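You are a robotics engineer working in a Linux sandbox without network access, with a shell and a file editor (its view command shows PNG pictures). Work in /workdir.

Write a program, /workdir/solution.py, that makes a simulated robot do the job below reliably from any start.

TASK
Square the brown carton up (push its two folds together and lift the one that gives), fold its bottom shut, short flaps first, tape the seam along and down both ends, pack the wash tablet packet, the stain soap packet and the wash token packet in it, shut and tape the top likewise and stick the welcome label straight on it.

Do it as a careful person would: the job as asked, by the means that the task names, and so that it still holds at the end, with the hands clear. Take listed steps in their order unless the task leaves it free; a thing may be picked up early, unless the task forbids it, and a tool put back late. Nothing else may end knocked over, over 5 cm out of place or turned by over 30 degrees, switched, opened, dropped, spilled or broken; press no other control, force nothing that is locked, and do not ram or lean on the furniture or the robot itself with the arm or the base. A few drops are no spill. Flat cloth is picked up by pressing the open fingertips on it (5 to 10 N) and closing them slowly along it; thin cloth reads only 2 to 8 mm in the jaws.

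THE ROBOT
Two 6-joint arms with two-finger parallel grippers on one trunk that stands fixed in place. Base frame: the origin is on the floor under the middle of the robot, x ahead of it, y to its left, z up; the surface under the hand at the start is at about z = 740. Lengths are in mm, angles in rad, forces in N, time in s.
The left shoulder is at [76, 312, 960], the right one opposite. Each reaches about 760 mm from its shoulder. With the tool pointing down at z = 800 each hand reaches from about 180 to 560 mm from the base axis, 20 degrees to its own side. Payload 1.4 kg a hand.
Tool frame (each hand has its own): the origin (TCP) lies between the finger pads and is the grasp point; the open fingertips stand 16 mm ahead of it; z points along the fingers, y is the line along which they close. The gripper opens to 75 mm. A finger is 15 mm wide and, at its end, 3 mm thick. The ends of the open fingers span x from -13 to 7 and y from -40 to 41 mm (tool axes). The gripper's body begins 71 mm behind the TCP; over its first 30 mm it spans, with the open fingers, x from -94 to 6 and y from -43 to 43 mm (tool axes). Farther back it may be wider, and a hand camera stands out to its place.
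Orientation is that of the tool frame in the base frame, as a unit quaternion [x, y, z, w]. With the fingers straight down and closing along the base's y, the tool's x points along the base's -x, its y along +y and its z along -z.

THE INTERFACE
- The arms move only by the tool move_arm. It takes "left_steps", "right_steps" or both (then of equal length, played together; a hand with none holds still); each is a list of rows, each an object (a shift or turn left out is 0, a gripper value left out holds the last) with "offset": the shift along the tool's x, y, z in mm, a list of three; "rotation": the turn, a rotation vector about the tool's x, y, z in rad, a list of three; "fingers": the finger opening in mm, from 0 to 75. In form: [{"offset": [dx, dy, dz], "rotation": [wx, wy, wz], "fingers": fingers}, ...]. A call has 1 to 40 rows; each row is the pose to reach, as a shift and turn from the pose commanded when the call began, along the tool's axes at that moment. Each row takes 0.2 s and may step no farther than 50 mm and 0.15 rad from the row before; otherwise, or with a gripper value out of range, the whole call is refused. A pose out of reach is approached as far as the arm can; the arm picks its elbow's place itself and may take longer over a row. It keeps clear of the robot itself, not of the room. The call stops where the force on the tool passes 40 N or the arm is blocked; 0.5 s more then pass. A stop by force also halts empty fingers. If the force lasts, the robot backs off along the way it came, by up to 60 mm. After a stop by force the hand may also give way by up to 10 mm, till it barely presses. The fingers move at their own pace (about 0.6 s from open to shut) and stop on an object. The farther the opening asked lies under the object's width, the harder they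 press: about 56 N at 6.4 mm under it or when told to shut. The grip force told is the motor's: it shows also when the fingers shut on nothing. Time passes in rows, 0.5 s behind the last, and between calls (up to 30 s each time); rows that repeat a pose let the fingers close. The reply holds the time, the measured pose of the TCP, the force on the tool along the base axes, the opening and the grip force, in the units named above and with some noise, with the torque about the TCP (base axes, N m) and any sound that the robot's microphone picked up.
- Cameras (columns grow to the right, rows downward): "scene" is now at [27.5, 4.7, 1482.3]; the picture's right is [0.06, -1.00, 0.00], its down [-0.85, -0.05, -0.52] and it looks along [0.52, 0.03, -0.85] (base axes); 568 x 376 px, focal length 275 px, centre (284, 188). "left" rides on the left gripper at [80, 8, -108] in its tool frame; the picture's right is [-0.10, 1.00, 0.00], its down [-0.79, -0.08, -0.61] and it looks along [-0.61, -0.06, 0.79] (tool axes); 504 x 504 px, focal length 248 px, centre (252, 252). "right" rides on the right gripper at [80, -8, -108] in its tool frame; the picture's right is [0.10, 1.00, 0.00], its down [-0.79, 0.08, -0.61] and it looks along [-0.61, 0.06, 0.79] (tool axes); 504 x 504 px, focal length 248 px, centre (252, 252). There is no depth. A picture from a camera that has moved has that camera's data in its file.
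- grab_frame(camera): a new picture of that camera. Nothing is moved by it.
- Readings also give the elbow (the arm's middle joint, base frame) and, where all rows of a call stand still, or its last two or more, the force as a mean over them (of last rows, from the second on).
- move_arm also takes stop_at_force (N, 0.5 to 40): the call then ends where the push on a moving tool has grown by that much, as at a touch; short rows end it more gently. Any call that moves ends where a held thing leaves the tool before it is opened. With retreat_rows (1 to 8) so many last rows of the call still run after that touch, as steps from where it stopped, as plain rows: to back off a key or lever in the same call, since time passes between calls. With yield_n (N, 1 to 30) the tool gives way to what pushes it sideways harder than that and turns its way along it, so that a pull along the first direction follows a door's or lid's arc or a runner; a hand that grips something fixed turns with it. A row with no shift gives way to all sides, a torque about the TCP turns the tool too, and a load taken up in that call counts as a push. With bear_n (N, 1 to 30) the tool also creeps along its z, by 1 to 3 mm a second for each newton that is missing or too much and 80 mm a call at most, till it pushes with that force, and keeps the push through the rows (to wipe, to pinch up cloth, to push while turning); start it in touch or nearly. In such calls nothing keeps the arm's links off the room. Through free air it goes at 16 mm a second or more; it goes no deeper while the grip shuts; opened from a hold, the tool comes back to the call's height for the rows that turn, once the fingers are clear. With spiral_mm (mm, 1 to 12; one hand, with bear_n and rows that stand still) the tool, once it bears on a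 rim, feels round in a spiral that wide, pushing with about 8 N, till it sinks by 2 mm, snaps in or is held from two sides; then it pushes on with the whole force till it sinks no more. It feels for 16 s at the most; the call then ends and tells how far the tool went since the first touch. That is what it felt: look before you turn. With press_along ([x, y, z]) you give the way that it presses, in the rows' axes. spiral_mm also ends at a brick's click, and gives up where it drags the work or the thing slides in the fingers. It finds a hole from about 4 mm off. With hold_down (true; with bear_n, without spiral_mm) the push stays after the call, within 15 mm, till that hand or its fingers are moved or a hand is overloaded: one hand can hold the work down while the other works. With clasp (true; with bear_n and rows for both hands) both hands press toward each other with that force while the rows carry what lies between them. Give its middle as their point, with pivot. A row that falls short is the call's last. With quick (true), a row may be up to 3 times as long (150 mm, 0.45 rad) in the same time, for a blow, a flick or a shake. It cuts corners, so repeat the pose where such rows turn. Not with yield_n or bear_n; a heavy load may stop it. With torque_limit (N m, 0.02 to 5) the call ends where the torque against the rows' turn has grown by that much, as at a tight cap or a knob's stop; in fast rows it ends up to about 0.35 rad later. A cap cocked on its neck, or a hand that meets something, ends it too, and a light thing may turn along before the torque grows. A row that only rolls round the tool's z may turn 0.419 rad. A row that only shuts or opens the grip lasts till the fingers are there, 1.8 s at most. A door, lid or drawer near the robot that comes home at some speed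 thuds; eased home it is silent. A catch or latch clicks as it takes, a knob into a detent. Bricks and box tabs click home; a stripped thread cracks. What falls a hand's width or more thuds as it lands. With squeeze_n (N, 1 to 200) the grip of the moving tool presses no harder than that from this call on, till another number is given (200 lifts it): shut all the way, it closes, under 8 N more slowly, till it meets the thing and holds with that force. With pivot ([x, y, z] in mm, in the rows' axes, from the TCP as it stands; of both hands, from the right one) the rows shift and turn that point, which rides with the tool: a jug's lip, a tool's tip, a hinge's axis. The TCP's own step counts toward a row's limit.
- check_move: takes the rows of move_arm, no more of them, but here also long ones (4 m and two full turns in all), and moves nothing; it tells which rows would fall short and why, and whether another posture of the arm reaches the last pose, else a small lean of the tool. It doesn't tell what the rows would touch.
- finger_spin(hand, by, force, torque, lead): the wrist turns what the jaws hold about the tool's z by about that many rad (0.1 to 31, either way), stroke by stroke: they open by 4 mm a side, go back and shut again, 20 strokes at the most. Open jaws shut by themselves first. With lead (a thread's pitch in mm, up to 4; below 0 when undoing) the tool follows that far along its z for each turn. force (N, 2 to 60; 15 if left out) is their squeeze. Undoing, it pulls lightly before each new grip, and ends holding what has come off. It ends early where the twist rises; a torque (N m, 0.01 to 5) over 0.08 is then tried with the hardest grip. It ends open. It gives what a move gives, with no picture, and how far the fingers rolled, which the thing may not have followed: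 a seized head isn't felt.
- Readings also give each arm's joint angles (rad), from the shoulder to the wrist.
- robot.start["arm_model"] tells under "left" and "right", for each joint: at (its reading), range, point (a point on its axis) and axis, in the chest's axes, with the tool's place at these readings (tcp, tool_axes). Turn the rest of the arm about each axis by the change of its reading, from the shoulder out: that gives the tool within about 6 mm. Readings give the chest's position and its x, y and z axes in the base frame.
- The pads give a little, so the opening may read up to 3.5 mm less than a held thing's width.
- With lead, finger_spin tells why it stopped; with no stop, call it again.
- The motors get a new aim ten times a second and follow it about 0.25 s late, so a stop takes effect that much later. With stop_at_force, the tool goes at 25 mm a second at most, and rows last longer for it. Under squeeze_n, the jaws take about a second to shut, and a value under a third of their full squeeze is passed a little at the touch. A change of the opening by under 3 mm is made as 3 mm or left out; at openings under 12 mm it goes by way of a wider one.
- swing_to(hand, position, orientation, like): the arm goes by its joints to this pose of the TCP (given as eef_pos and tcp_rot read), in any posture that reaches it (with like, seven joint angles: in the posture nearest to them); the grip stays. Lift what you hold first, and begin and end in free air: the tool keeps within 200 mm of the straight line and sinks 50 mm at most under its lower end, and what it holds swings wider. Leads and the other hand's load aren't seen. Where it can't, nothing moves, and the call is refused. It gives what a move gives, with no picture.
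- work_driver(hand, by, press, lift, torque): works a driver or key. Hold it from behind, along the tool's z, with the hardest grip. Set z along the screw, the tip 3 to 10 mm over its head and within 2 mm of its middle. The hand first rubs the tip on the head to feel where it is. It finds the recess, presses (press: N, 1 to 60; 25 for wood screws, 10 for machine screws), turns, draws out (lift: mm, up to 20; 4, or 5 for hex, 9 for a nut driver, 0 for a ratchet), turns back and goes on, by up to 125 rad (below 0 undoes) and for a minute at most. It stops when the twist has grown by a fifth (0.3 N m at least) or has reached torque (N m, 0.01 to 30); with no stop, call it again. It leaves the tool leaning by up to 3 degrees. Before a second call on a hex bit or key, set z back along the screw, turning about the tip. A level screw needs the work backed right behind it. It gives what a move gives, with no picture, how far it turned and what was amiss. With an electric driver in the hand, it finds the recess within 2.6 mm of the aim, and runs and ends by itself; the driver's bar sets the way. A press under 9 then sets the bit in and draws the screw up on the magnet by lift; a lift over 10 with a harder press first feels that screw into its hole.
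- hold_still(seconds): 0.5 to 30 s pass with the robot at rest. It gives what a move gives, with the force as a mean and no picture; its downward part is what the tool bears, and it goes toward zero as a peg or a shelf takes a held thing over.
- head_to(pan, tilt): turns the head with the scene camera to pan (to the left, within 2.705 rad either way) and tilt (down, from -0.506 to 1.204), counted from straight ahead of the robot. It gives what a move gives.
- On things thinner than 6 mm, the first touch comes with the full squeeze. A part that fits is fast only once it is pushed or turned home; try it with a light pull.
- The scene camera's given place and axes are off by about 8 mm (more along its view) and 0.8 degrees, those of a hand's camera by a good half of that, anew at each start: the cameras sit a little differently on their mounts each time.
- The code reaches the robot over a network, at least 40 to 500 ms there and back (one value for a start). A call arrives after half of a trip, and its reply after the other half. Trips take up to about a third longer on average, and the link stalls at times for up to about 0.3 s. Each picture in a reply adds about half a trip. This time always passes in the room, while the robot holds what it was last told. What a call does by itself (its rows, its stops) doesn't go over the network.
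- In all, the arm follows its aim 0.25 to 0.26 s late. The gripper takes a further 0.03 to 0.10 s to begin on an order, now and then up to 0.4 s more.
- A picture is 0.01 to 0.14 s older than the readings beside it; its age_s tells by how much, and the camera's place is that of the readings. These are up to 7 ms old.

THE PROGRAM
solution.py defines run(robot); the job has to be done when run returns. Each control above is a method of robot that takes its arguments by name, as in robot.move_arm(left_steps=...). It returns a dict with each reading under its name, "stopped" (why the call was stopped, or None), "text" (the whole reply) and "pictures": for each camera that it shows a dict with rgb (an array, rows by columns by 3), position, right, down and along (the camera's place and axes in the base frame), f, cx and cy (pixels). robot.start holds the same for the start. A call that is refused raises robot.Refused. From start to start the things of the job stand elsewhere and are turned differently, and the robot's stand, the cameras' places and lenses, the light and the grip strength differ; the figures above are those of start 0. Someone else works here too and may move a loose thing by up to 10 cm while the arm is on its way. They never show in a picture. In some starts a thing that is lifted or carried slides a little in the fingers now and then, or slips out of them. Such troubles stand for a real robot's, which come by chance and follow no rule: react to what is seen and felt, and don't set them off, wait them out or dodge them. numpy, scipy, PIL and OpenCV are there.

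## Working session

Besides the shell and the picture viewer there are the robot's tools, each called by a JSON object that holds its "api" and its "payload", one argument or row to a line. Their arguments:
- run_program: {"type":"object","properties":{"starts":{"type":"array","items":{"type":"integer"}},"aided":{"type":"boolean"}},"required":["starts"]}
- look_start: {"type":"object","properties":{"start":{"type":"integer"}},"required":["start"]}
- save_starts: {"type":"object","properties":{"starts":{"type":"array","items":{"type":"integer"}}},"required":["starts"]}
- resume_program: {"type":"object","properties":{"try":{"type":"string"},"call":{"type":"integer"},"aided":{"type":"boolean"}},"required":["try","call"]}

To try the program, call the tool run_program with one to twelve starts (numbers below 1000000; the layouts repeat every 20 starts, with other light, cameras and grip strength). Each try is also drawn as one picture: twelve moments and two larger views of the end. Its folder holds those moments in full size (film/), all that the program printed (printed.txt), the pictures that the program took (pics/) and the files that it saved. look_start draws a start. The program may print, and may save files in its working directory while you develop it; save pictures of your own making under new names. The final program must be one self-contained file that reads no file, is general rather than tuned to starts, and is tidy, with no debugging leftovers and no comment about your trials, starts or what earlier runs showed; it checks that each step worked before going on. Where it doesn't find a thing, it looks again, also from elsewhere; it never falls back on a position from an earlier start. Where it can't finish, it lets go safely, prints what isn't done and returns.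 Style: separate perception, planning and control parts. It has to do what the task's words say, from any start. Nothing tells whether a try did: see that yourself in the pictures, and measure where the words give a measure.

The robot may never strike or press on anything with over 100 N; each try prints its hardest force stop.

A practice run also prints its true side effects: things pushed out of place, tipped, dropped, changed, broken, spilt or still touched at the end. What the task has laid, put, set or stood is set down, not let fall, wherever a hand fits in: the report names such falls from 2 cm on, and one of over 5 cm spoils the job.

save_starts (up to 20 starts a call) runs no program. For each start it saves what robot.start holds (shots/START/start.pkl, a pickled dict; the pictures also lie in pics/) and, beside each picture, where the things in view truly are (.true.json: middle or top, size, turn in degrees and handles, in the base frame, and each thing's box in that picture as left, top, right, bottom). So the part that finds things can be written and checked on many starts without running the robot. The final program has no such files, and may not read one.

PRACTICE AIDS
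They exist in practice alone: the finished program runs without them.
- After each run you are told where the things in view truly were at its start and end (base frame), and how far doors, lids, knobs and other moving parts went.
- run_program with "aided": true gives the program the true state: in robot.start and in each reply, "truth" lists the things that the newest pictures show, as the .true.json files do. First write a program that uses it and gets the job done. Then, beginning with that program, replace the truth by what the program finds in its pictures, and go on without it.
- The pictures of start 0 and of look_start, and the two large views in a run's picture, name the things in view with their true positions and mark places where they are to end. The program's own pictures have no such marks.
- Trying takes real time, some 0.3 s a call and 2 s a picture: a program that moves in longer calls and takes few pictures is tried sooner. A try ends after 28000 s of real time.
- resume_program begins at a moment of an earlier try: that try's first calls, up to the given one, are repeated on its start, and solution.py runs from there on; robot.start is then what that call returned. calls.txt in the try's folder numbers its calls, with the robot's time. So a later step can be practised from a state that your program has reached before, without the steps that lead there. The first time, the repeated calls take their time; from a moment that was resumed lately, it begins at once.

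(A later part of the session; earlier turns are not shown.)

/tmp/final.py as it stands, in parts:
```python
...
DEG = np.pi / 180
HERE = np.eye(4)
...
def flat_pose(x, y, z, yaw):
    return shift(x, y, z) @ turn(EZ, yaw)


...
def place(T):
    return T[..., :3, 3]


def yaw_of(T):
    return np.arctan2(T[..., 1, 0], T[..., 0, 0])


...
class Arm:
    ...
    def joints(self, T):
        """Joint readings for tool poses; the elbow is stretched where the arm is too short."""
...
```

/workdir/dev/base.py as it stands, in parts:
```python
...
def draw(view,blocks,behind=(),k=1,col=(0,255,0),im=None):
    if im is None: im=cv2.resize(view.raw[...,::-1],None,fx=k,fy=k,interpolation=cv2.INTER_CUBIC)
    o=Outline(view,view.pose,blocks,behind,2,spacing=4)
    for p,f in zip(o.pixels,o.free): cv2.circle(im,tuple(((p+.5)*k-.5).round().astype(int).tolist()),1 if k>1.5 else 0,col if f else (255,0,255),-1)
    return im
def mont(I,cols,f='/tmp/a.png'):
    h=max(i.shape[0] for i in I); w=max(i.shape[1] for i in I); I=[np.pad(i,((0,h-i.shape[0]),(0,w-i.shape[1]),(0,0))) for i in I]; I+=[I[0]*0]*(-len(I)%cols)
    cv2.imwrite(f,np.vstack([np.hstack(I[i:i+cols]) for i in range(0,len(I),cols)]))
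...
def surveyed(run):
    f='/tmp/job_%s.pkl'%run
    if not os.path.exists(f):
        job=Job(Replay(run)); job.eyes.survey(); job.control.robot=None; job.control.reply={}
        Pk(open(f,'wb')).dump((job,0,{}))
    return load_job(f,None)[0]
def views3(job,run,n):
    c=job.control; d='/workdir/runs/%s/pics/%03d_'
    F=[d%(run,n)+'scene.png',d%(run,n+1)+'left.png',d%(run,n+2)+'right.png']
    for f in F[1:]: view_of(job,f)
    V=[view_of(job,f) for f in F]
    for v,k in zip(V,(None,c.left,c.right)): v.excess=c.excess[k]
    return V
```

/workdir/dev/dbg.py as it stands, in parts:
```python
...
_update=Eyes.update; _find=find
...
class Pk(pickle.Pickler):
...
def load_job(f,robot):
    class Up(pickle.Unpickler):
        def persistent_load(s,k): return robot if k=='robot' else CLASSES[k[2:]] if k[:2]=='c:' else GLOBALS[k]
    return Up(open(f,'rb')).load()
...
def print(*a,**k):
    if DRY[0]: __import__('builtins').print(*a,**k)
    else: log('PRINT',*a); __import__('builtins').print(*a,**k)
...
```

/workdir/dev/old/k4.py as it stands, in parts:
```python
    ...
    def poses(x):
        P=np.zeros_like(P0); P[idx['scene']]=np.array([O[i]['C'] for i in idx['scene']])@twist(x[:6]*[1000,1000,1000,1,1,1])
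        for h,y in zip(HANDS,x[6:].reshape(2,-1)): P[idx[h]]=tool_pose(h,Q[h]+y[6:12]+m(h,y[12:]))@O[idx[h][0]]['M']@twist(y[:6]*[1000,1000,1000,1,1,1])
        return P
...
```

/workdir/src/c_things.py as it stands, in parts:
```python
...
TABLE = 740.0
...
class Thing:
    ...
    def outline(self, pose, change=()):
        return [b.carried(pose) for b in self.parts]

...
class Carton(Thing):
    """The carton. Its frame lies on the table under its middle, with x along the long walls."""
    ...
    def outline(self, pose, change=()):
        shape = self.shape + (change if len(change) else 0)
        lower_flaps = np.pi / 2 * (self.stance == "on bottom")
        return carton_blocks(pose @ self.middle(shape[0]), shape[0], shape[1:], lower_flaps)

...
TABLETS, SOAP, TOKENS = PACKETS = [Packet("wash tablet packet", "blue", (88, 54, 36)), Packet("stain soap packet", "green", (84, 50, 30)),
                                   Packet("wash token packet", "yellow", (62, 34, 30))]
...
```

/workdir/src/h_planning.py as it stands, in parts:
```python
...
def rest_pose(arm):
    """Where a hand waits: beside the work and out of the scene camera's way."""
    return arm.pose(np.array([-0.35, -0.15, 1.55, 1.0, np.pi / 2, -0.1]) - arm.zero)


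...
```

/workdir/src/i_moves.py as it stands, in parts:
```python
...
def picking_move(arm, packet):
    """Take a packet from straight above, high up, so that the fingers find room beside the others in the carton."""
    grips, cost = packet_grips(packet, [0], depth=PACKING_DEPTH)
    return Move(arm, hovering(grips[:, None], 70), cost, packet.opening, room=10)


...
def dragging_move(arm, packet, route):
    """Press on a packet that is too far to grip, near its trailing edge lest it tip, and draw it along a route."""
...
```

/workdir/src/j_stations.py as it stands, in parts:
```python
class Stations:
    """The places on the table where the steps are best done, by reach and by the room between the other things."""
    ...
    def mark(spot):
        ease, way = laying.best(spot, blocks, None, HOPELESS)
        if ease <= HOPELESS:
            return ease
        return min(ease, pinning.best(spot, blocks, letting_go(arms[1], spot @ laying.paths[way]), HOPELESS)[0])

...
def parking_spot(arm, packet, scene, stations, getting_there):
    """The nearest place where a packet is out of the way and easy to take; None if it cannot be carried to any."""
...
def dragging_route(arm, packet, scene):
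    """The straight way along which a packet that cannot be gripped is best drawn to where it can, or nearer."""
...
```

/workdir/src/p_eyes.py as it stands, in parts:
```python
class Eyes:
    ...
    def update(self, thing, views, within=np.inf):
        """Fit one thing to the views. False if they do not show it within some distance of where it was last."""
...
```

```bash
cd /workdir/dev; cat ../runs/123_start117/printed.txt; cat > /tmp/t.py <<'E'
from base import *
import time
job=surveyed('123_start117'); sc=job.scene
for t in PACKETS: sc.poses.pop(t,None)
c=job.carton
print({t.name:(place(p).round(),round(yaw_of(p)/DEG)) for t,p in sc.poses.items()})
print([k for k in dir(Carton) if not k.startswith('_')])
E
python3 /tmp/t.py 2>&1 | tail; PYTHONPATH=. python3 /tmp/t.py | tail; sed -n 60,164p ../src/c_things.py
```

```text
Trouble (stand the carton up): the carton did not stand up.
Trouble (pack the wash token packet): a move ended early: stopped in row 10 (left hand): the held thing left the tool; the commanded pose is now the measured one.
Trouble (pack the wash token packet): the wash token packet is not to be found.
Trouble (pack the wash token packet): the wash token packet is not to be found.
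Trouble (pack the wash token packet): the wash token packet is not to be found.
Trouble (pack the wash token packet): the wash token packet is not to be found.
Not done: pack the wash token packet, fold the top shut, tape the top, put the tape gun back, stick the label on.
Traceback (most recent call last):
  File "/tmp/t.py", line 1, in <module>
    from base import *
ModuleNotFoundError: No module named 'base'
        return self.balls()

    def reshape(self, change):
        """Take over a change of shape that a fit has found."""


class Carton(Thing):
    """The carton. Its frame lies on the table under its middle, with x along the long walls."""
    name, level, colours, period = "carton", TABLE, ["card", "tape"], np.pi

    def __init__(self, stance="lying", corner=2, upper=0):
        self.stance = stance                                        # "lying", "on flaps", "on end" or "on bottom"
        self.shape = np.r_[corner, np.resize(upper, 4)] * DEG       # angle between the walls, folds of the upper flaps
        self.doubt = np.full(5, 1e-3)

    def expect(self, corner=None, long=None, short=None):
        """Note what angles a step should have left, each as (degrees, give or take)."""
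        for where, told in (([0], corner), ([1, 3], long), ([2, 4], short)):
            if told:
                self.shape[where], self.doubt[where] = told[0] * DEG, told[1] * DEG

    def middle(self, corner=None):
        """Its own frame (x along the seam, z along the tube) from the frame on the table."""
        if self.stance == "lying":
            height = BOARD + SHORT / 2 * np.sin(self.shape[0] if corner is None else corner)
            return shift(0, 0, height) @ turn(EX, -np.pi / 2)
        if self.stance == "on end":
            return shift(FLAP / 2, 0, LONG / 2 + BOARD) @ turn(EY, np.pi / 2)
        return shift(0, 0, ON_FLAPS if self.stance == "on flaps" else ON_BOTTOM)

    def outline(self, pose, change=()):
        shape = self.shape + (change if len(change) else 0)
        lower_flaps = np.pi / 2 * (self.stance == "on bottom")
        return carton_blocks(pose @ self.middle(shape[0]), shape[0], shape[1:], lower_flaps)

    def reshape(self, change):
        self.shape, self.doubt = self.shape + change, np.minimum(self.doubt, 3 * DEG)

    def flat(self):
        return self.shape[0] < 12 * DEG

    blocks = outline
    parts = bulk = property(lambda self: self.outline(np.eye(4)))


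def nearest_like(goal, pose):
    """Of the carton's two like poses at a goal, the one that is turned least from a pose."""
    return goal if goal[:2, 0] @ pose[:2, 0] > 0 else goal @ turn(EZ, np.pi)


def facing_ahead(pose):
    """Of the carton's two like poses, the one whose x points away from the robot."""
    return pose if pose[0, 0] > 0 else pose @ turn(EZ, np.pi)


def facing_right(pose):
    """Of the carton's two like poses, the one whose x points to the right."""
    return pose if pose[1, 0] < 0 else pose @ turn(EZ, np.pi)


class Packet(Thing):
    weight, squeeze = 1.0, 14.0

    def __init__(self, name, colour, size):
        super().__init__(name, TABLE + size[2] / 2, [colour], [Block(np.eye(4), size)])
        self.width, self.opening = size[1], min(OPEN, size[1] + 22)

    def rolled(self):
        """The same packet lying on its next long side."""
        return Packet(self.name, self.colours[0], self.size[[0, 2, 1]])


TABLETS, SOAP, TOKENS = PACKETS = [Packet("wash tablet packet", "blue", (88, 54, 36)), Packet("stain soap packet", "green", (84, 50, 30)),
                                   Packet("wash token packet", "yellow", (62, 34, 30))]
LEAFLET = Thing("leaflet", TABLE, ["white"], [Block(turn(EY, 29.5 * DEG) @ shift(2, 0, 152), (4, 420, 304))], period=2 * np.pi)
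LEAFLET.bulk = [Block(turn(EY, 29.5 * DEG) @ shift(30, 0, 152), (60, 420, 304))]

# The label's frame has y along its length, toward the back of the feeder over whose front it hangs.
LABEL = Thing("label", TABLE + 75, ["white"], [Block(np.eye(4), (76, 114, 0.6))])
LABEL.bulk = LABEL.parts + [Block(shift(0, 26, -38), (120, 118, 75))]
FEEDER = Thing("label feeder", LABEL.level, [], LABEL.parts + [Block(shift(0, 30, -38), (118, 108, 73))])
LABEL_FACE = [(x, y, 0) for x in np.linspace(-30, 30, 7) for y in np.linspace(-20, 50, 8)]
PEELED = Thing("peeled label", TABLE + ON_BOTTOM + LONG_HINGE + 2, ["white"], LABEL.parts)


class Gun(Thing):
    """The tape gun. Its frame lies at the middle of its outline: x toward the head, y toward the side of the roll."""
    weight, squeeze, width, opening, red_parts = 4.7, 200.0, 22.0, 60.0, 2
    handle_top = [(x, -16, 15) for x in range(-140, -45, 8)]

    def __init__(self):
        handle, roll = Block(shift(-92, -16, 0), (120, self.width, 30)), shift(35, 10, 0)
        rim = [Block(roll @ turn(EZ, k * np.pi / 10) @ shift(46.5, 0, 0), (15, 16.4, 48)) for k in range(20)]
        super().__init__("tape gun", TABLE + 29, ["tape", "red"], [handle, Block(roll, (68, 68, 44))] + rim,
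                         [handle, Block(roll, (100, 100, 56)), Block(shift(110, -32, 0), (78, 60, 58))], 2 * np.pi)

    def hull(self):
        return np.array([(x, -18, 0, 17) for x in (-140, -110, -80)]
                        + [(35 + 28 * np.cos(a), 10 + 28 * np.sin(a), 0, 30) for a in np.arange(8) * np.pi / 4]
                        + [(x, y, z, 14) for x, y in ((135, -48), (112, -24), (85, -40), (85, -5)) for z in (-15, 15)])


GUN, ROLLER, ROLLER_RADIUS = Gun(), np.array([135, -48, 0.0]), 12.0

Traceback (most recent call last):
  File "/tmp/t.py", line 1, in <module>
    from base import *
  File "/workdir/dev/base.py", line 2, in <module>
    exec(''.join(open(f).read() for f in sorted(glob.glob('/workdir/src/[a-y]_*.py')))+open('/workdir/dev/dbg.py').read()); DRY[0]=True
    ~~~~^^^^^^^^^^^^^^^^^^^^^^^^^^^^^^^^^^^^^^^^^^^^^^^^^^^^^^^^^^^^^^^^^^^^^^^^^^^^^^^^^^^^^^^^^^^^^^^^^^^^^^^^^^^^^^^^^^
  File "<string>", line 12, in <module>
ModuleNotFoundError: No module named 'cv2'
```

```bash
cd /workdir/dev; python3 - <<'E'
from base import *
import time
job=surveyed('123_start117'); sc=job.scene
for t in PACKETS: sc.poses.pop(t,None)
c=job.carton
vars(c).update(vars(Carton("on bottom",90,0))); c.doubt[:]=[1e-3,.1,.1,.1,.1]
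sc.poses[c]=flat_pose(389,57,TABLE,np.pi/2)
V=views3(job,'123_start117',780)
print(job.eyes.update(c,V,150), place(sc.poses[c]), yaw_of(sc.poses[c])/DEG, c.shape/DEG)
t0=time.time()
print(job.eyes.update(TOKENS,V,np.inf), time.time()-t0)
p=sc.poses[TOKENS]; print(place(p),yaw_of(p)/DEG, TOKENS.size)
mont([draw(v,TOKENS.outline(p)+c.outline(sc.poses[c])) for v in V],3)
job.stations=None
job.left.q=job.left.joints(rest_pose(job.left)); job.right.q=job.right.joints(rest_pose(job.right))
print(job.mark([picking_move(job.left,TOKENS)],p,TOKENS))
Pk(open('/tmp/j117.pkl','wb')).dump((job,0,{}))
E
cat ../src/j_stations.py; grep -n "def picking_move" -A60 ../src/i_moves.py
```

```text
SEE #0 leaflet 1.92 [767 129   2]
SEE #0 label 1.97 [ 602 -173  -66]
SEE #0 tape gun 1.75 [ 595 -375  -18]
SEE #0 carton 1.94 [443 124 -67] [2 0 0 0 0]
SEE #0 wash tablet packet 1.96 [653 493  86]
SEE #0 stain soap packet 1.91 [710 382  91]
SEE #0 wash token packet 2.00 [612 272 149]
class Stations:
    """The places on the table where the steps are best done, by reach and by the room between the other things."""

    def __init__(self, scene, arms, carton):
        self.table, self.arms = scene.table, arms
        self.fixed = scene.blocks(PACKETS + [carton, "table"])
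        self.taken = []                 # balls of the carton and the hands in the planned steps
        self.lengthwise, self.crosswise = {}, {}
        for stance in ("on flaps", "on bottom"):
            box = Carton(stance, 90)
            moves = closing_moves(arms)
            self.lengthwise[stance] = self.choose(box, np.arange(-45, -4, 5), [m.within(box.middle()) for m in moves], flat_pose(390, 30, 0, -0.3))
            moves = crosswise_moves(arms, stance)
            self.crosswise[stance] = self.choose(box, [-90, -80, -100], [m.within(box.middle()) for m in moves],
                                                 moved_to(inv(ACROSS), place(self.lengthwise[stance])))
        beside = moved_to(inv(ACROSS), place(self.crosswise["on flaps"]) - (SHORT / 2) * EY)
        tube, shut = Carton("lying", 76), Carton("on flaps", 90, 90)
        tipping = tipped(tube, shift(-55, 0, 0), shift(-55, 0, 0))
        opening = squaring_moves(arms) + [tipping_move(arms[0], tube, tipping)]
        self.flat = self.choose(carton, [-90, -80, -100, -70, -110], opening, beside, overhang=35)
        self.taken += [carry_balls(self.flat @ pose, tube.balls()) for pose in tipping]
        flip = Clasp(shut, HERE, HERE, np.pi)
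        self.flipping = self.choose(shut, [0, -10, 10], [flip.holding_move(arm) for arm in arms], moved_to(HERE, place(self.lengthwise["on flaps"])))
        self.taken.append(carry_balls(self.flipping, flip.swept))
        route = slide_route(carton, scene.poses[carton], self.flat, self.fixed, self.table)
        taken = np.concatenate(self.taken + [carry_balls(route, carton.balls()).reshape(-1, 4)])
        taken = taken[taken[:, 2] - taken[:, 3] < TABLE + 90]
        self.taken = taken[np.unique(taken // 8, axis=0, return_index=True)[1]]

    def choose(self, thing, yaws, moves, near, overhang=8):
        mark, spot = carton_spot(thing, yaws, moves, near, self.table, self.fixed, overhang=overhang)
        if mark <= HOPELESS:
            raise Trouble("there is no place on the table for one of the steps")
        self.taken.append(carry_balls(spot, bounds(thing).balls(40)))
        self.taken += [move.balls(move.path(spot, self.fixed)) for move in moves]
        return spot


def bounds(thing):
    centres = thing.balls()[:, :3]
    return Block(shift((centres.min(0) + centres.max(0)) / 2), np.ptp(centres, axis=0))


def carton_spot(carton, yaws, moves, near, table, blocks, taken=None, overhang=8):
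    """Mark and pose of the best place for doing some moves on the carton, not far from another place."""
    x, y, yaw = flat_grid(np.arange(290, 500, 12), np.arange(-120, 200, 15), yaws)
    spots, hull = flat_pose(x, y, carton.level, yaw * DEG), bounds(carton)
    spots = spots[inside(table, carry(spots, hull.corners())).min(1) > -overhang]
    cost = (-crowding(clearance(carry_balls(spots, hull.balls(40)), blocks, taken), 30) + np.abs(wrap(yaw_of(spots) - yaw_of(near), np.pi)) / 3
            + np.linalg.norm((place(spots) - place(near))[:, :2], axis=1) / 800)
    mark, best = best_station(spots, cost, moves, blocks)
    return mark, spots[best]


def label_spot(arms, box, roll, blocks):
    """Mark and pose of that place for the label where both hands have most room, given the carton's middle."""
    laying, pinning = laying_move(arms[1], roll), pinning_move(arms[0])

    def mark(spot):
        ease, way = laying.best(spot, blocks, None, HOPELESS)
        if ease <= HOPELESS:
            return ease
        return min(ease, pinning.best(spot, blocks, letting_go(arms[1], spot @ laying.paths[way]), HOPELESS)[0])

    marks = [mark(spot) for spot in box @ LABEL_SPOTS]
    return max(marks), box @ LABEL_SPOTS[np.argmax(marks)]


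def labelling_spot(arms, carton, scene):
    """Where the shut carton is to stand for its label, clear of the hand at the feeder, and the roll of that hand."""
    arm, label, blocks, plans = arms[1], scene.poses[LABEL], scene.blocks([carton, "table"]), [(HOPELESS, 0, None)]
    for roll in ROLLS:
        peeling, laying = peeling_move(arm, roll), laying_move(arm, roll)
        mark, way = peeling.best(label, scene.blocks([LABEL, carton, "table"]), None, HOPELESS)
        anywhere = Move(arm, carton.middle() @ LABEL_SPOTS[:, None, None] @ laying.paths, laying.cost, 12, room=laying.room)
        for yaw in (0, 15, 30, 45, 60, -75, -90, -105):
            ease, spot = carton_spot(carton, [yaw], [anywhere], scene.poses[carton], scene.table, blocks, peeling.balls(label @ peeling.paths[way]))
            both = (3 * min(mark, ease) + ease) / 4
            if both > max(plans, key=lambda plan: plan[0])[0]:
                room = min(label_spot(arms, box, roll, blocks)[0] for box in spot @ turn(EZ, np.array([-0.1, 0.1])) @ carton.middle())
                plans.append((both + min(room + 0.2, 0), roll, spot))
    _, roll, spot = max(plans, key=lambda plan: plan[0])
    if spot is None:
        raise Trouble("there is no place for labelling the carton")
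    return spot, roll


def regrip_spot(arm, scene, taken, getting_there):
    """Where to lay the gun, turned round, so that the hand can take it in the grip for taping."""
    now = scene.poses[GUN]
    x, y, yaw = flat_grid(np.arange(220, 520, 25), np.arange(-600, -200, 25), np.arange(-165, 166, 15))
    spots = flat_pose(x, y, GUN.level, yaw_of(now) + yaw * DEG)
    on_table = inside(scene.table, carry(spots, GUN.hull()[:, :3])).min(1) > 15
    spots = spots[on_table & (wielding_move(arm).ease(spots)[1][:, 0] > 0)]
    others = scene.blocks([GUN, "table"] + [thing for thing in scene.poses if isinstance(thing, Carton)])
    midway = blend(now, spots[:, None], [0.25, 0.5, 0.75])
    gaps = np.minimum(clearance(carry_balls(spots, GUN.hull()), others, taken), 10 + clearance(carry_balls(midway, GUN.hull()), others).min(1))
    distance, angle = gap_between(now, spots)
    moves = [wielding_move(arm), carrying_move(arm, GUN, HERE[None]).also_at(now, others)]
    mark, best = best_station(spots, -crowding(gaps, 35) + distance / 700 + angle / 8, moves, others, getting_there)
    if mark <= HOPELESS:
        raise Trouble("there is no place to turn the tape gun round")
    return spots[best]


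def parking_spot(arm, packet, scene, stations, getting_there):
    """The nearest place where a packet is out of the way and easy to take; None if it cannot be carried to any."""
    now = scene.poses[packet]
    x, y, yaw = flat_grid(np.arange(200, 560, 20), np.arange(140, 600, 20), np.arange(-75, 91, 15))
    spots = flat_pose(x, y, packet.level, yaw_of(now) + yaw * DEG)
    spots = np.r_[now[None], spots[inside(scene.table, place(spots)) > 65]]
    hull, others = Block(np.eye(4), packet.size).balls(50), scene.blocks([packet, "table"])
    gaps = clearance(carry_balls(spots, hull), others, stations.taken)
    distance, angle = gap_between(now, spots)
    cost = -crowding(gaps, 35) + 0.45 * (distance > 0) + distance / 700 + angle / 5
    moves = [picking_move(arm, packet), carrying_move(arm, packet, HERE[None]).also_at(now, others)]
    carton = bounds(Carton("on bottom", 90)).grown(15).carried(stations.crosswise["on bottom"])
    mark, best = best_station(spots, cost, moves, others + [carton], getting_there)
    return spots[best] if mark > HOPELESS else None


def dragging_route(arm, packet, scene):
    """The straight way along which a packet that cannot be gripped is best drawn to where it can, or nearer."""
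    now, others = scene.poses[packet], scene.blocks([packet, "table"])
    dx, dy = flat_grid(np.arange(-150, 151, 15), np.arange(-150, 151, 15))
    spots = (shift(dx, dy, 0) @ now)[np.hypot(dx, dy) > 30]
    spots = spots[inside(scene.table, place(spots)) > 50]
    routes = np.array([blend(now, spot, np.linspace(0, 1, 7)) for spot in spots])
    gaps = clearance(carry_balls(routes[:, 2:], Block(np.eye(4), packet.size).balls(30)), others).min(1)
    tipping = np.abs(unit(place(spots) - place(now)) @ now[:3, 1]) * packet.size[2] / packet.size[1]
    cost = gap_between(now, spots)[0] / 300 + np.maximum(tipping - 0.6, 0) - crowding(gaps, 12)
    mark, best = best_station(spots, cost, [carrying_move(arm, packet, HERE[None])], others)
    return routes[best if mark > HOPELESS else np.argmin(cost + gap_between(arm.base, spots)[0] / 100)]


59:def picking_move(arm, packet):
60-    """Take a packet from straight above, high up, so that the fingers find room beside the others in the carton."""
61-    grips, cost = packet_grips(packet, [0], depth=PACKING_DEPTH)
62-    return Move(arm, hovering(grips[:, None], 70), cost, packet.opening, room=10)
63-
64-
65-def packing_move(arm, packet):
66-    """Lower a packet into the carton, whose seam runs from left to right.
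67-
68-    The hand fits only in the middle, and the short flaps will sweep the ends. So the first packet is pushed to the near
69-    wall afterwards, the second goes beyond it with the hand leaning, and the small one goes on the second.
70-    """
71-    x, under, pitch = {TABLETS: (0, 0, 0), SOAP: (27, 0, 15), TOKENS: (22, SOAP.size[2], 9)}[packet]
72-    low = FLOOR + under + packet.size[2] - PACKING_DEPTH + packet.width / 2 * np.sin(pitch * DEG)
73-    early = grid([0, 10, 20])[0] * [1, 0.3, 0, 0]
74-    z = np.array([LONG_HINGE + FLAP + 32, LONG_HINGE + 10, low + 30, low])
75-    paths = reaching(arm, x * np.array([0.7, 0.7, 0.9, 1]), 0, z, early, pitch + early / 2, 90)
76-    return Move(arm, paths, early[:, 0] / 100, packet.width + 9).within(ACROSS)
77-
78-
79-def stowing_move(arm):
80-    """Push the first packet, with shut fingers, from the middle of the carton to its near wall."""
81-    above = TABLETS.size[2] + 14
82-    x, z, pitch = np.array([[0, above, 0], [48, above, 15], [48, 17, 15], [-14, 17, 4], [0, 22, 4]]).T
83-    return Move(arm, reaching(arm, x, 0, FLOOR + z, 0, pitch, 90)[None]).within(ACROSS)
84-
85-
86-def dragging_move(arm, packet, route):
87-    """Press on a packet that is too far to grip, near its trailing edge lest it tip, and draw it along a route."""
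88-    back = unit(place(route[0]) - place(route[-1]))
89-    edge = np.min((packet.size[:2] / 2 - 5) / (np.abs(back @ route[0][:3, :2]) + 1e-6))
90-    hands, tilts = orientations(-EZ, 70 * DEG)
91-    spots = shift(place(route) + np.array([edge, edge / 2, 0])[:, None, None, None] * back + packet.size[2] / 2 * EZ)
92-    return Move(arm, hovering(spots @ hands[:, None] @ inv(TIP), 40, 40), tilts / 2 + [[0], [0.8], [1.1]], room=8)
93-
94-
95-def sliding_moves(arms, carton, route):
96-    """Both hands press on the flat or shut carton, far apart, and slide it along a route; several pairs of moves."""
97-    if carton.flat():
98-        places, rim, height = [(150, 0), (140, 85), (140, -85), (0, 100), (70, 100), (-70, 100)], (165, 108), 10
99-    else:
100-        places, rim, height = [(90, 55), (90, -55), (45, 58), (-45, 58)], (100, 65), ON_BOTTOM + LONG_HINGE + 2
101-    pairs, middle = [], inv(route[len(route) // 2])
102-    for spot, back in itertools.product(places, (0, 50, -50)):
103-        spots = np.array([spot + (0,), np.negative(spot + (0,))]) - back * middle[:3, 0] + height * EZ
104-        spots = spots[np.argsort(-spots @ middle[:3, 1])]
105-        if (np.abs(spots[:, :2]) < rim).all() and (spots[0] - spots[1]) @ middle[:3, 1] > 1.4 * rim[1]:
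106-            pitch, lean = grid([-5, 10, 25, 40], [0, 15, 30] if carton.flat() else [15, 30])
107-            pairs.append([Move(arm, hovering(shift(carry(route, spot)) @ reaching(arm, 0, 0, 0, lean, pitch), 50, 50),
108-                               (np.abs(pitch - 5) + lean)[:, 0] / 200 + (170 - np.linalg.norm(spots[0] - spots[1]) / 2) / 100)
109-                          for arm, spot in zip(arms, spots)])
110-    return pairs
111-
112-
113-def squaring_angles(corner):
114-    """The angles (rad) between the walls through which the carton is taken; from the last it springs back to square."""
115-    angles = np.array([15, 30, 45, 60, 75, 90, 103, 115, 126]) * DEG
116-    return np.r_[corner, angles[angles > corner + 7 * DEG]]
117-
118-
119-def squaring_moves(arms, corner=2 * DEG):Traceback (most recent call last):
  File "<stdin>", line 9, in <module>
  File "<string>", line 3137, in _upd
AttributeError: 'NoneType' object has no attribute 'fresh'
```

View /tmp/a.png

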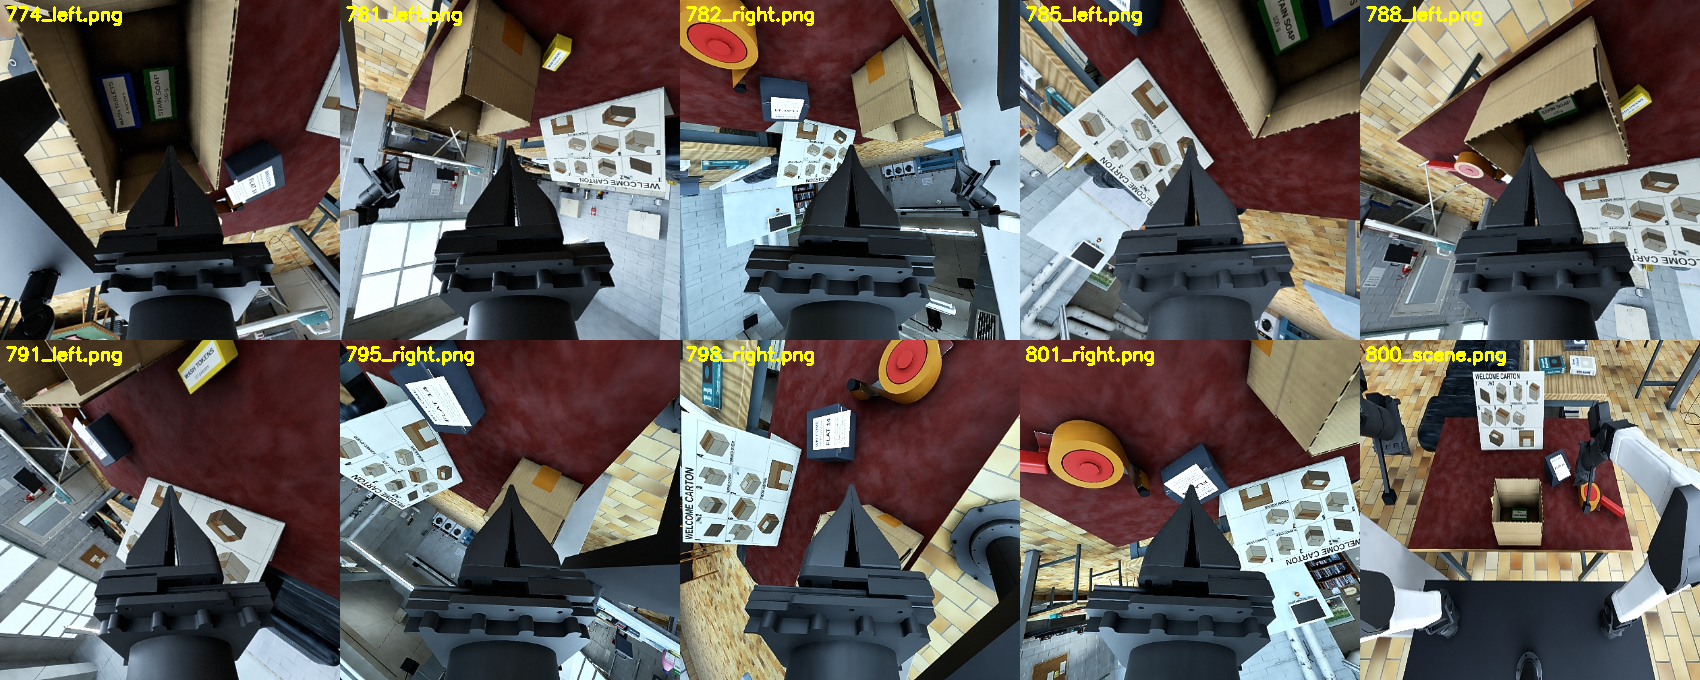

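```bash
cd /workdir/dev; python3 - <<'E'
from base import *
from base import _update
import time
job=surveyed('123_start117'); sc=job.scene
for t in PACKETS: sc.poses.pop(t,None)
c=job.carton
vars(c).update(vars(Carton("on bottom",90,0))); c.doubt[:]=[1e-3,.1,.1,.1,.1]
sc.poses[c]=flat_pose(389,57,TABLE,np.pi/2)
V=views3(job,'123_start117',780)
print(_update(job.eyes,c,V,150), place(sc.poses[c]), yaw_of(sc.poses[c])/DEG, c.shape/DEG)
t0=time.time()
print(_update(job.eyes,TOKENS,V,np.inf), time.time()-t0)
p=sc.poses[TOKENS]; print(place(p),yaw_of(p)/DEG, TOKENS.size)
mont([draw(v,TOKENS.outline(p)+c.outline(sc.poses[c])) for v in V],3)
job.left.q=job.left.joints(rest_pose(job.left)); job.right.q=job.right.joints(rest_pose(job.right))
print(job.mark([picking_move(job.left,TOKENS)],p,TOKENS))
Pk(open('/tmp/j117.pkl','wb')).dump((job,0,{}))
E
```

```text
True [383.7  62.1 740. ] 90.13090360148851 [90.  -1.9  1.6  2.9 -2.2]
True 0.15361523628234863
[482.9 198.  755. ] 117.71382268163028 [62. 34. 30.]
-9.575765101558758
```

View /tmp/a.png

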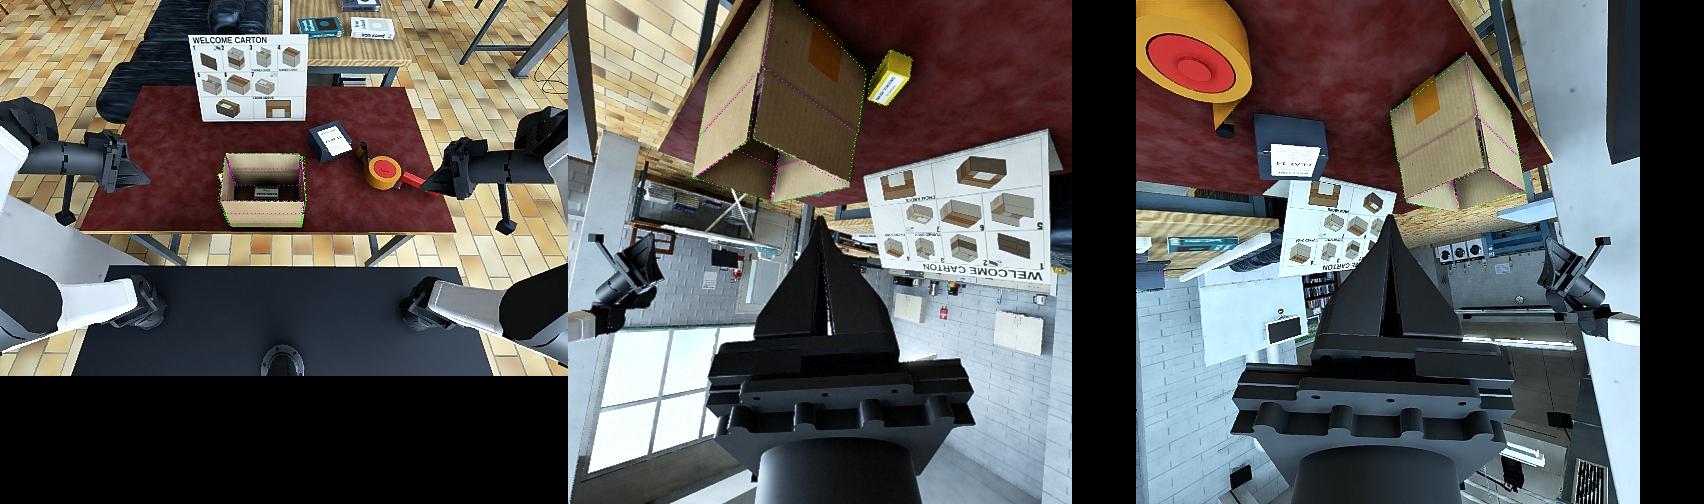

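```bash
cd /workdir/dev; sed -n 1,58p ../src/i_moves.py; python3 - <<'E'
from base import *
import time
job=load_job('/tmp/j117.pkl',None)[0]; sc=job.scene; c=job.carton
job0=surveyed('123_start117')
st=Stations(job0.scene,job0.arms,job0.carton)
job=load_job('/tmp/j117.pkl',None)[0]; sc=job.scene; c=job.carton
job.stations=st
def test(p):
    sc.poses[TOKENS]=p
    t0=time.time()
    pick=job.mark([picking_move(job.left,TOKENS)],p,TOKENS)
    gt=functools.partial(job.carrying_mark,job.left,TOKENS)
    spot=parking_spot(job.left,TOKENS,sc,st,gt)
    s='pick %.1f spot %s'%(pick,None if spot is None else (place(spot).round(),round(gt(spot),2)))
    if spot is None:
        r=dragging_route(job.left,TOKENS,sc); s+=' drag to %s mark %.2f'%(place(r[-1]).round(),job.mark([dragging_move(job.left,TOKENS,r)],HERE,TOKENS))
    print(place(p).round(),round(yaw_of(p)/DEG),s,'%.1fs'%(time.time()-t0),flush=True)
test(sc.poses[TOKENS])
Pk(open('/tmp/j117s.pkl','wb')).dump((job,0,{}))
for x,y in ((480,60),(485,130),(385,205),(385,230),(290,200),(285,100),(520,100),(385,-80)):
    for yaw in (0,45,90): test(flat_pose(x,y,TOKENS.level,yaw*DEG))
E
```

```text
# ======================================================================================================================
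# Planning: the hands' paths in each step
#
# They are given in a frame of the work whose x points away from the robot and whose z points up.
# ======================================================================================================================

PACKING_DEPTH = 17.0
ACROSS = turn(EZ, np.pi / 2)        # that frame, from the frame of a carton whose seam runs from left to right


def grid(*axes):
    """All combinations of some lists of numbers, as one column (ways x 1) for each list."""
    return [column.reshape(-1, 1) for column in np.meshgrid(*[np.asarray(a, float) for a in axes], indexing="ij")]


def flat_grid(*axes):
    """The same combinations, as one plain array for each list."""
    return [column[:, 0] for column in grid(*axes)]


def reaching(arm, x, y, z, lean=0.0, pitch=0.0, roll=0.0):
    """Tool poses with the fingertips at x, z and y toward the hand's own side.

    The hand leans out to that side and back toward the robot, and rolls about its fingers; angles are in degrees.
    """
    return (shift(x, arm.side * np.asarray(y), z) @ turn(EY, -np.asarray(pitch) * DEG)
            @ turn(EX, -arm.side * np.asarray(lean) * DEG) @ DOWN @ turn(EZ, arm.side * np.asarray(roll) * DEG)
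            @ inv(TIP))


def hovering(paths, first=60.0, last=None):
    """Paths that begin, and may end, some way above."""
    ends = [shift(0, 0, last) @ paths[..., -1:, :, :]] if last else []
    return np.concatenate([shift(0, 0, first) @ paths[..., :1, :, :], paths] + ends, -3)


def packet_grips(packet, tilts, leans=(0,), alongs=(0,), depth=22.0):
    """Ways of holding a packet by its long sides, in its own frame, and their costs."""
    tilt, lean, along, flip = flat_grid(tilts, leans, alongs, [0, 180])
    tips = shift(along, 0, packet.size[2] / 2 - depth) @ turn(EY, -tilt * DEG) @ turn(EX, lean * DEG)
    return turn(EZ, flip * DEG) @ tips @ DOWN @ inv(TIP), np.abs(tilt - tilts[0]) / 150 + np.abs(lean) / 40


def gun_grip(slant, backward):
    """The tool in the gun's frame. Only a hand that holds the gun backward can lead it through the stroke."""
    return frame([-50, -16, -6], np.array([np.sin(slant * DEG), 0, -np.cos(slant * DEG)]), EX if backward else -EX)


def carrying_move(arm, thing, route):
    """Take a packet or the gun and carry it just above the table along a route."""
    if thing is GUN:
        slants = np.array([15, 0, 30, 45, -15])
        grips, cost = np.array([gun_grip(slant, False) for slant in slants]), np.abs(slants - 10) / 150
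    else:
        grips, cost = packet_grips(thing, [0, -15, 15, -30, 30, -45, 45], [0, -10, 10])
    return Move(arm, hovering(route @ grips[:, None], 60, 60), cost, thing.opening, room=10)


[483. 198. 755.] 118 pick -9.6 spot (array([540., 340., 755.]), np.float64(-0.52)) 1.5s
[480.  60. 755.] 0 pick -inf spot None drag to [555. 210. 755.] mark -12.44 4.4s
[480.  60. 755.] 45 pick -7.8 spot None drag to [615. 195. 755.] mark -14.67 3.8s
[480.  60. 755.] 90 pick -10.2 spot None drag to [540. 135. 755.] mark -9.74 4.3s
[485. 130. 755.] 0 pick -7.3 spot None drag to [545. 205. 755.] mark -0.70 3.8s
[485. 130. 755.] 45 pick -11.8 spot None drag to [560. 280. 755.] mark -1.65 4.4s
[485. 130. 755.] 90 pick -11.9 spot None drag to [530. 190. 755.] mark -0.32 3.0s
[385. 205. 755.] 0 pick -8.4 spot None drag to [460. 250. 755.] mark 0.77 0.8s
[385. 205. 755.] 45 pick -11.6 spot (array([360., 360., 755.]), np.float64(0.3)) 2.1s
[385. 205. 755.] 90 pick -10.5 spot (array([380., 380., 755.]), np.float64(0.44)) 2.2s
[385. 230. 755.] 0 pick -9.1 spot (array([360., 360., 755.]), np.float64(-0.64)) 1.6s
[385. 230. 755.] 45 pick -12.9 spot (array([360., 360., 755.]), np.float64(0.83)) 1.3s
[385. 230. 755.] 90 pick -9.6 spot (array([380., 380., 755.]), np.float64(0.8)) 1.2s
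[290. 200. 755.] 0 pick -12.0 spot None drag to [350. 260. 755.] mark 0.83 0.5s
[290. 200. 755.] 45 pick -10.6 spot (array([360., 360., 755.]), np.float64(-0.62)) 2.2s
[290. 200. 755.] 90 pick -0.8 spot (array([360., 380., 755.]), np.float64(0.8)) 1.3s
[285. 100. 755.] 0 pick -6.9 spot None drag to [345. 250. 755.] mark -3.91 6.2s
[285. 100. 755.] 45 pick -11.7 spot None drag to [360. 250. 755.] mark -5.08 5.9s
[285. 100. 755.] 90 pick -9.5 spot None drag to [375. 220. 755.] mark -7.43 5.7s
[520. 100. 755.] 0 pick -inf spot None drag to [625. 190. 755.] mark -0.84 3.5s
[520. 100. 755.] 45 pick -12.2 spot None drag to [610. 190. 755.] mark -0.66 3.6s
[520. 100. 755.] 90 pick -7.4 spot (array([360., 360., 755.]), np.float64(-0.2)) 2.2s
[385. -80. 755.] 0 pick -inf spot None drag to [ 430. -140.  755.] mark -0.38 2.4s
[385. -80. 755.] 45 pick -12.9 spot None drag to [ 355. -155.  755.] mark -0.73 3.9s
[385. -80. 755.] 90 pick -inf spot None drag to [ 355. -230.  755.] mark -6.56 3.8s
```

```bash
cd /workdir/runs/123_start122; cat printed.txt; grep -n -i "blocked\|stopped" calls.txt | head; wc -l calls.txt; head -c 600 calls.txt; ls | head -20; ls pics | wc -l
```

```text
Trouble (tape the bottom): a move ended early: stopped in row 11 (right hand): the arm was blocked; the commanded pose is now the measured one.
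Trouble (tape the bottom): a move ended early: stopped in row 3 (right hand): the force on the tool passed its limit at 40 N (the readings are from after the stop); the commanded pose is now the measured one.
Trouble (tape the bottom): the carton gave way under the tape gun.
Trouble (tape the bottom): the carton gave way under the tape gun.
Trouble (tape the bottom): the carton does not stay where it is seen.
Not done: tape the bottom, turn the carton over, pack the wash tablet packet, pack the stain soap packet, pack the wash token packet, fold the top shut, tape the top, put the tape gun back, stick the label on.
573 calls.txt
1 0.8 s swing_to
2 4.3 s move_arm
3 5.2 s swing_to
4 7.3 s move_arm
5 8.6 s head_to
6 8.8 s grab_frame
7 11.8 s move_arm
8 12.0 s grab_frame
9 14.0 s move_arm
10 14.2 s grab_frame
11 17.2 s move_arm
12 17.4 s grab_frame
13 19.6 s move_arm
14 19.8 s grab_frame
15 22.6 s move_arm
16 22.8 s grab_frame
17 25.1 s move_arm
18 25.3 s grab_frame
19 27.3 s move_arm
20 27.5 s grab_frame
21 31.4 s move_arm
22 31.6 s grab_frame
23 33.5 s move_arm
24 33.7 s grab_frame
25 36.2 s move_arm
26 36.4 s grab_frame
27 40.2 s move_arm
28 44.1 s move_arm
29 44.3 s grab_frame
30 46.8 s move_arm
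31 47.0 s grab_frame
3calls.txt
film
film.png
pics
printed.txt
solution.py
362
```

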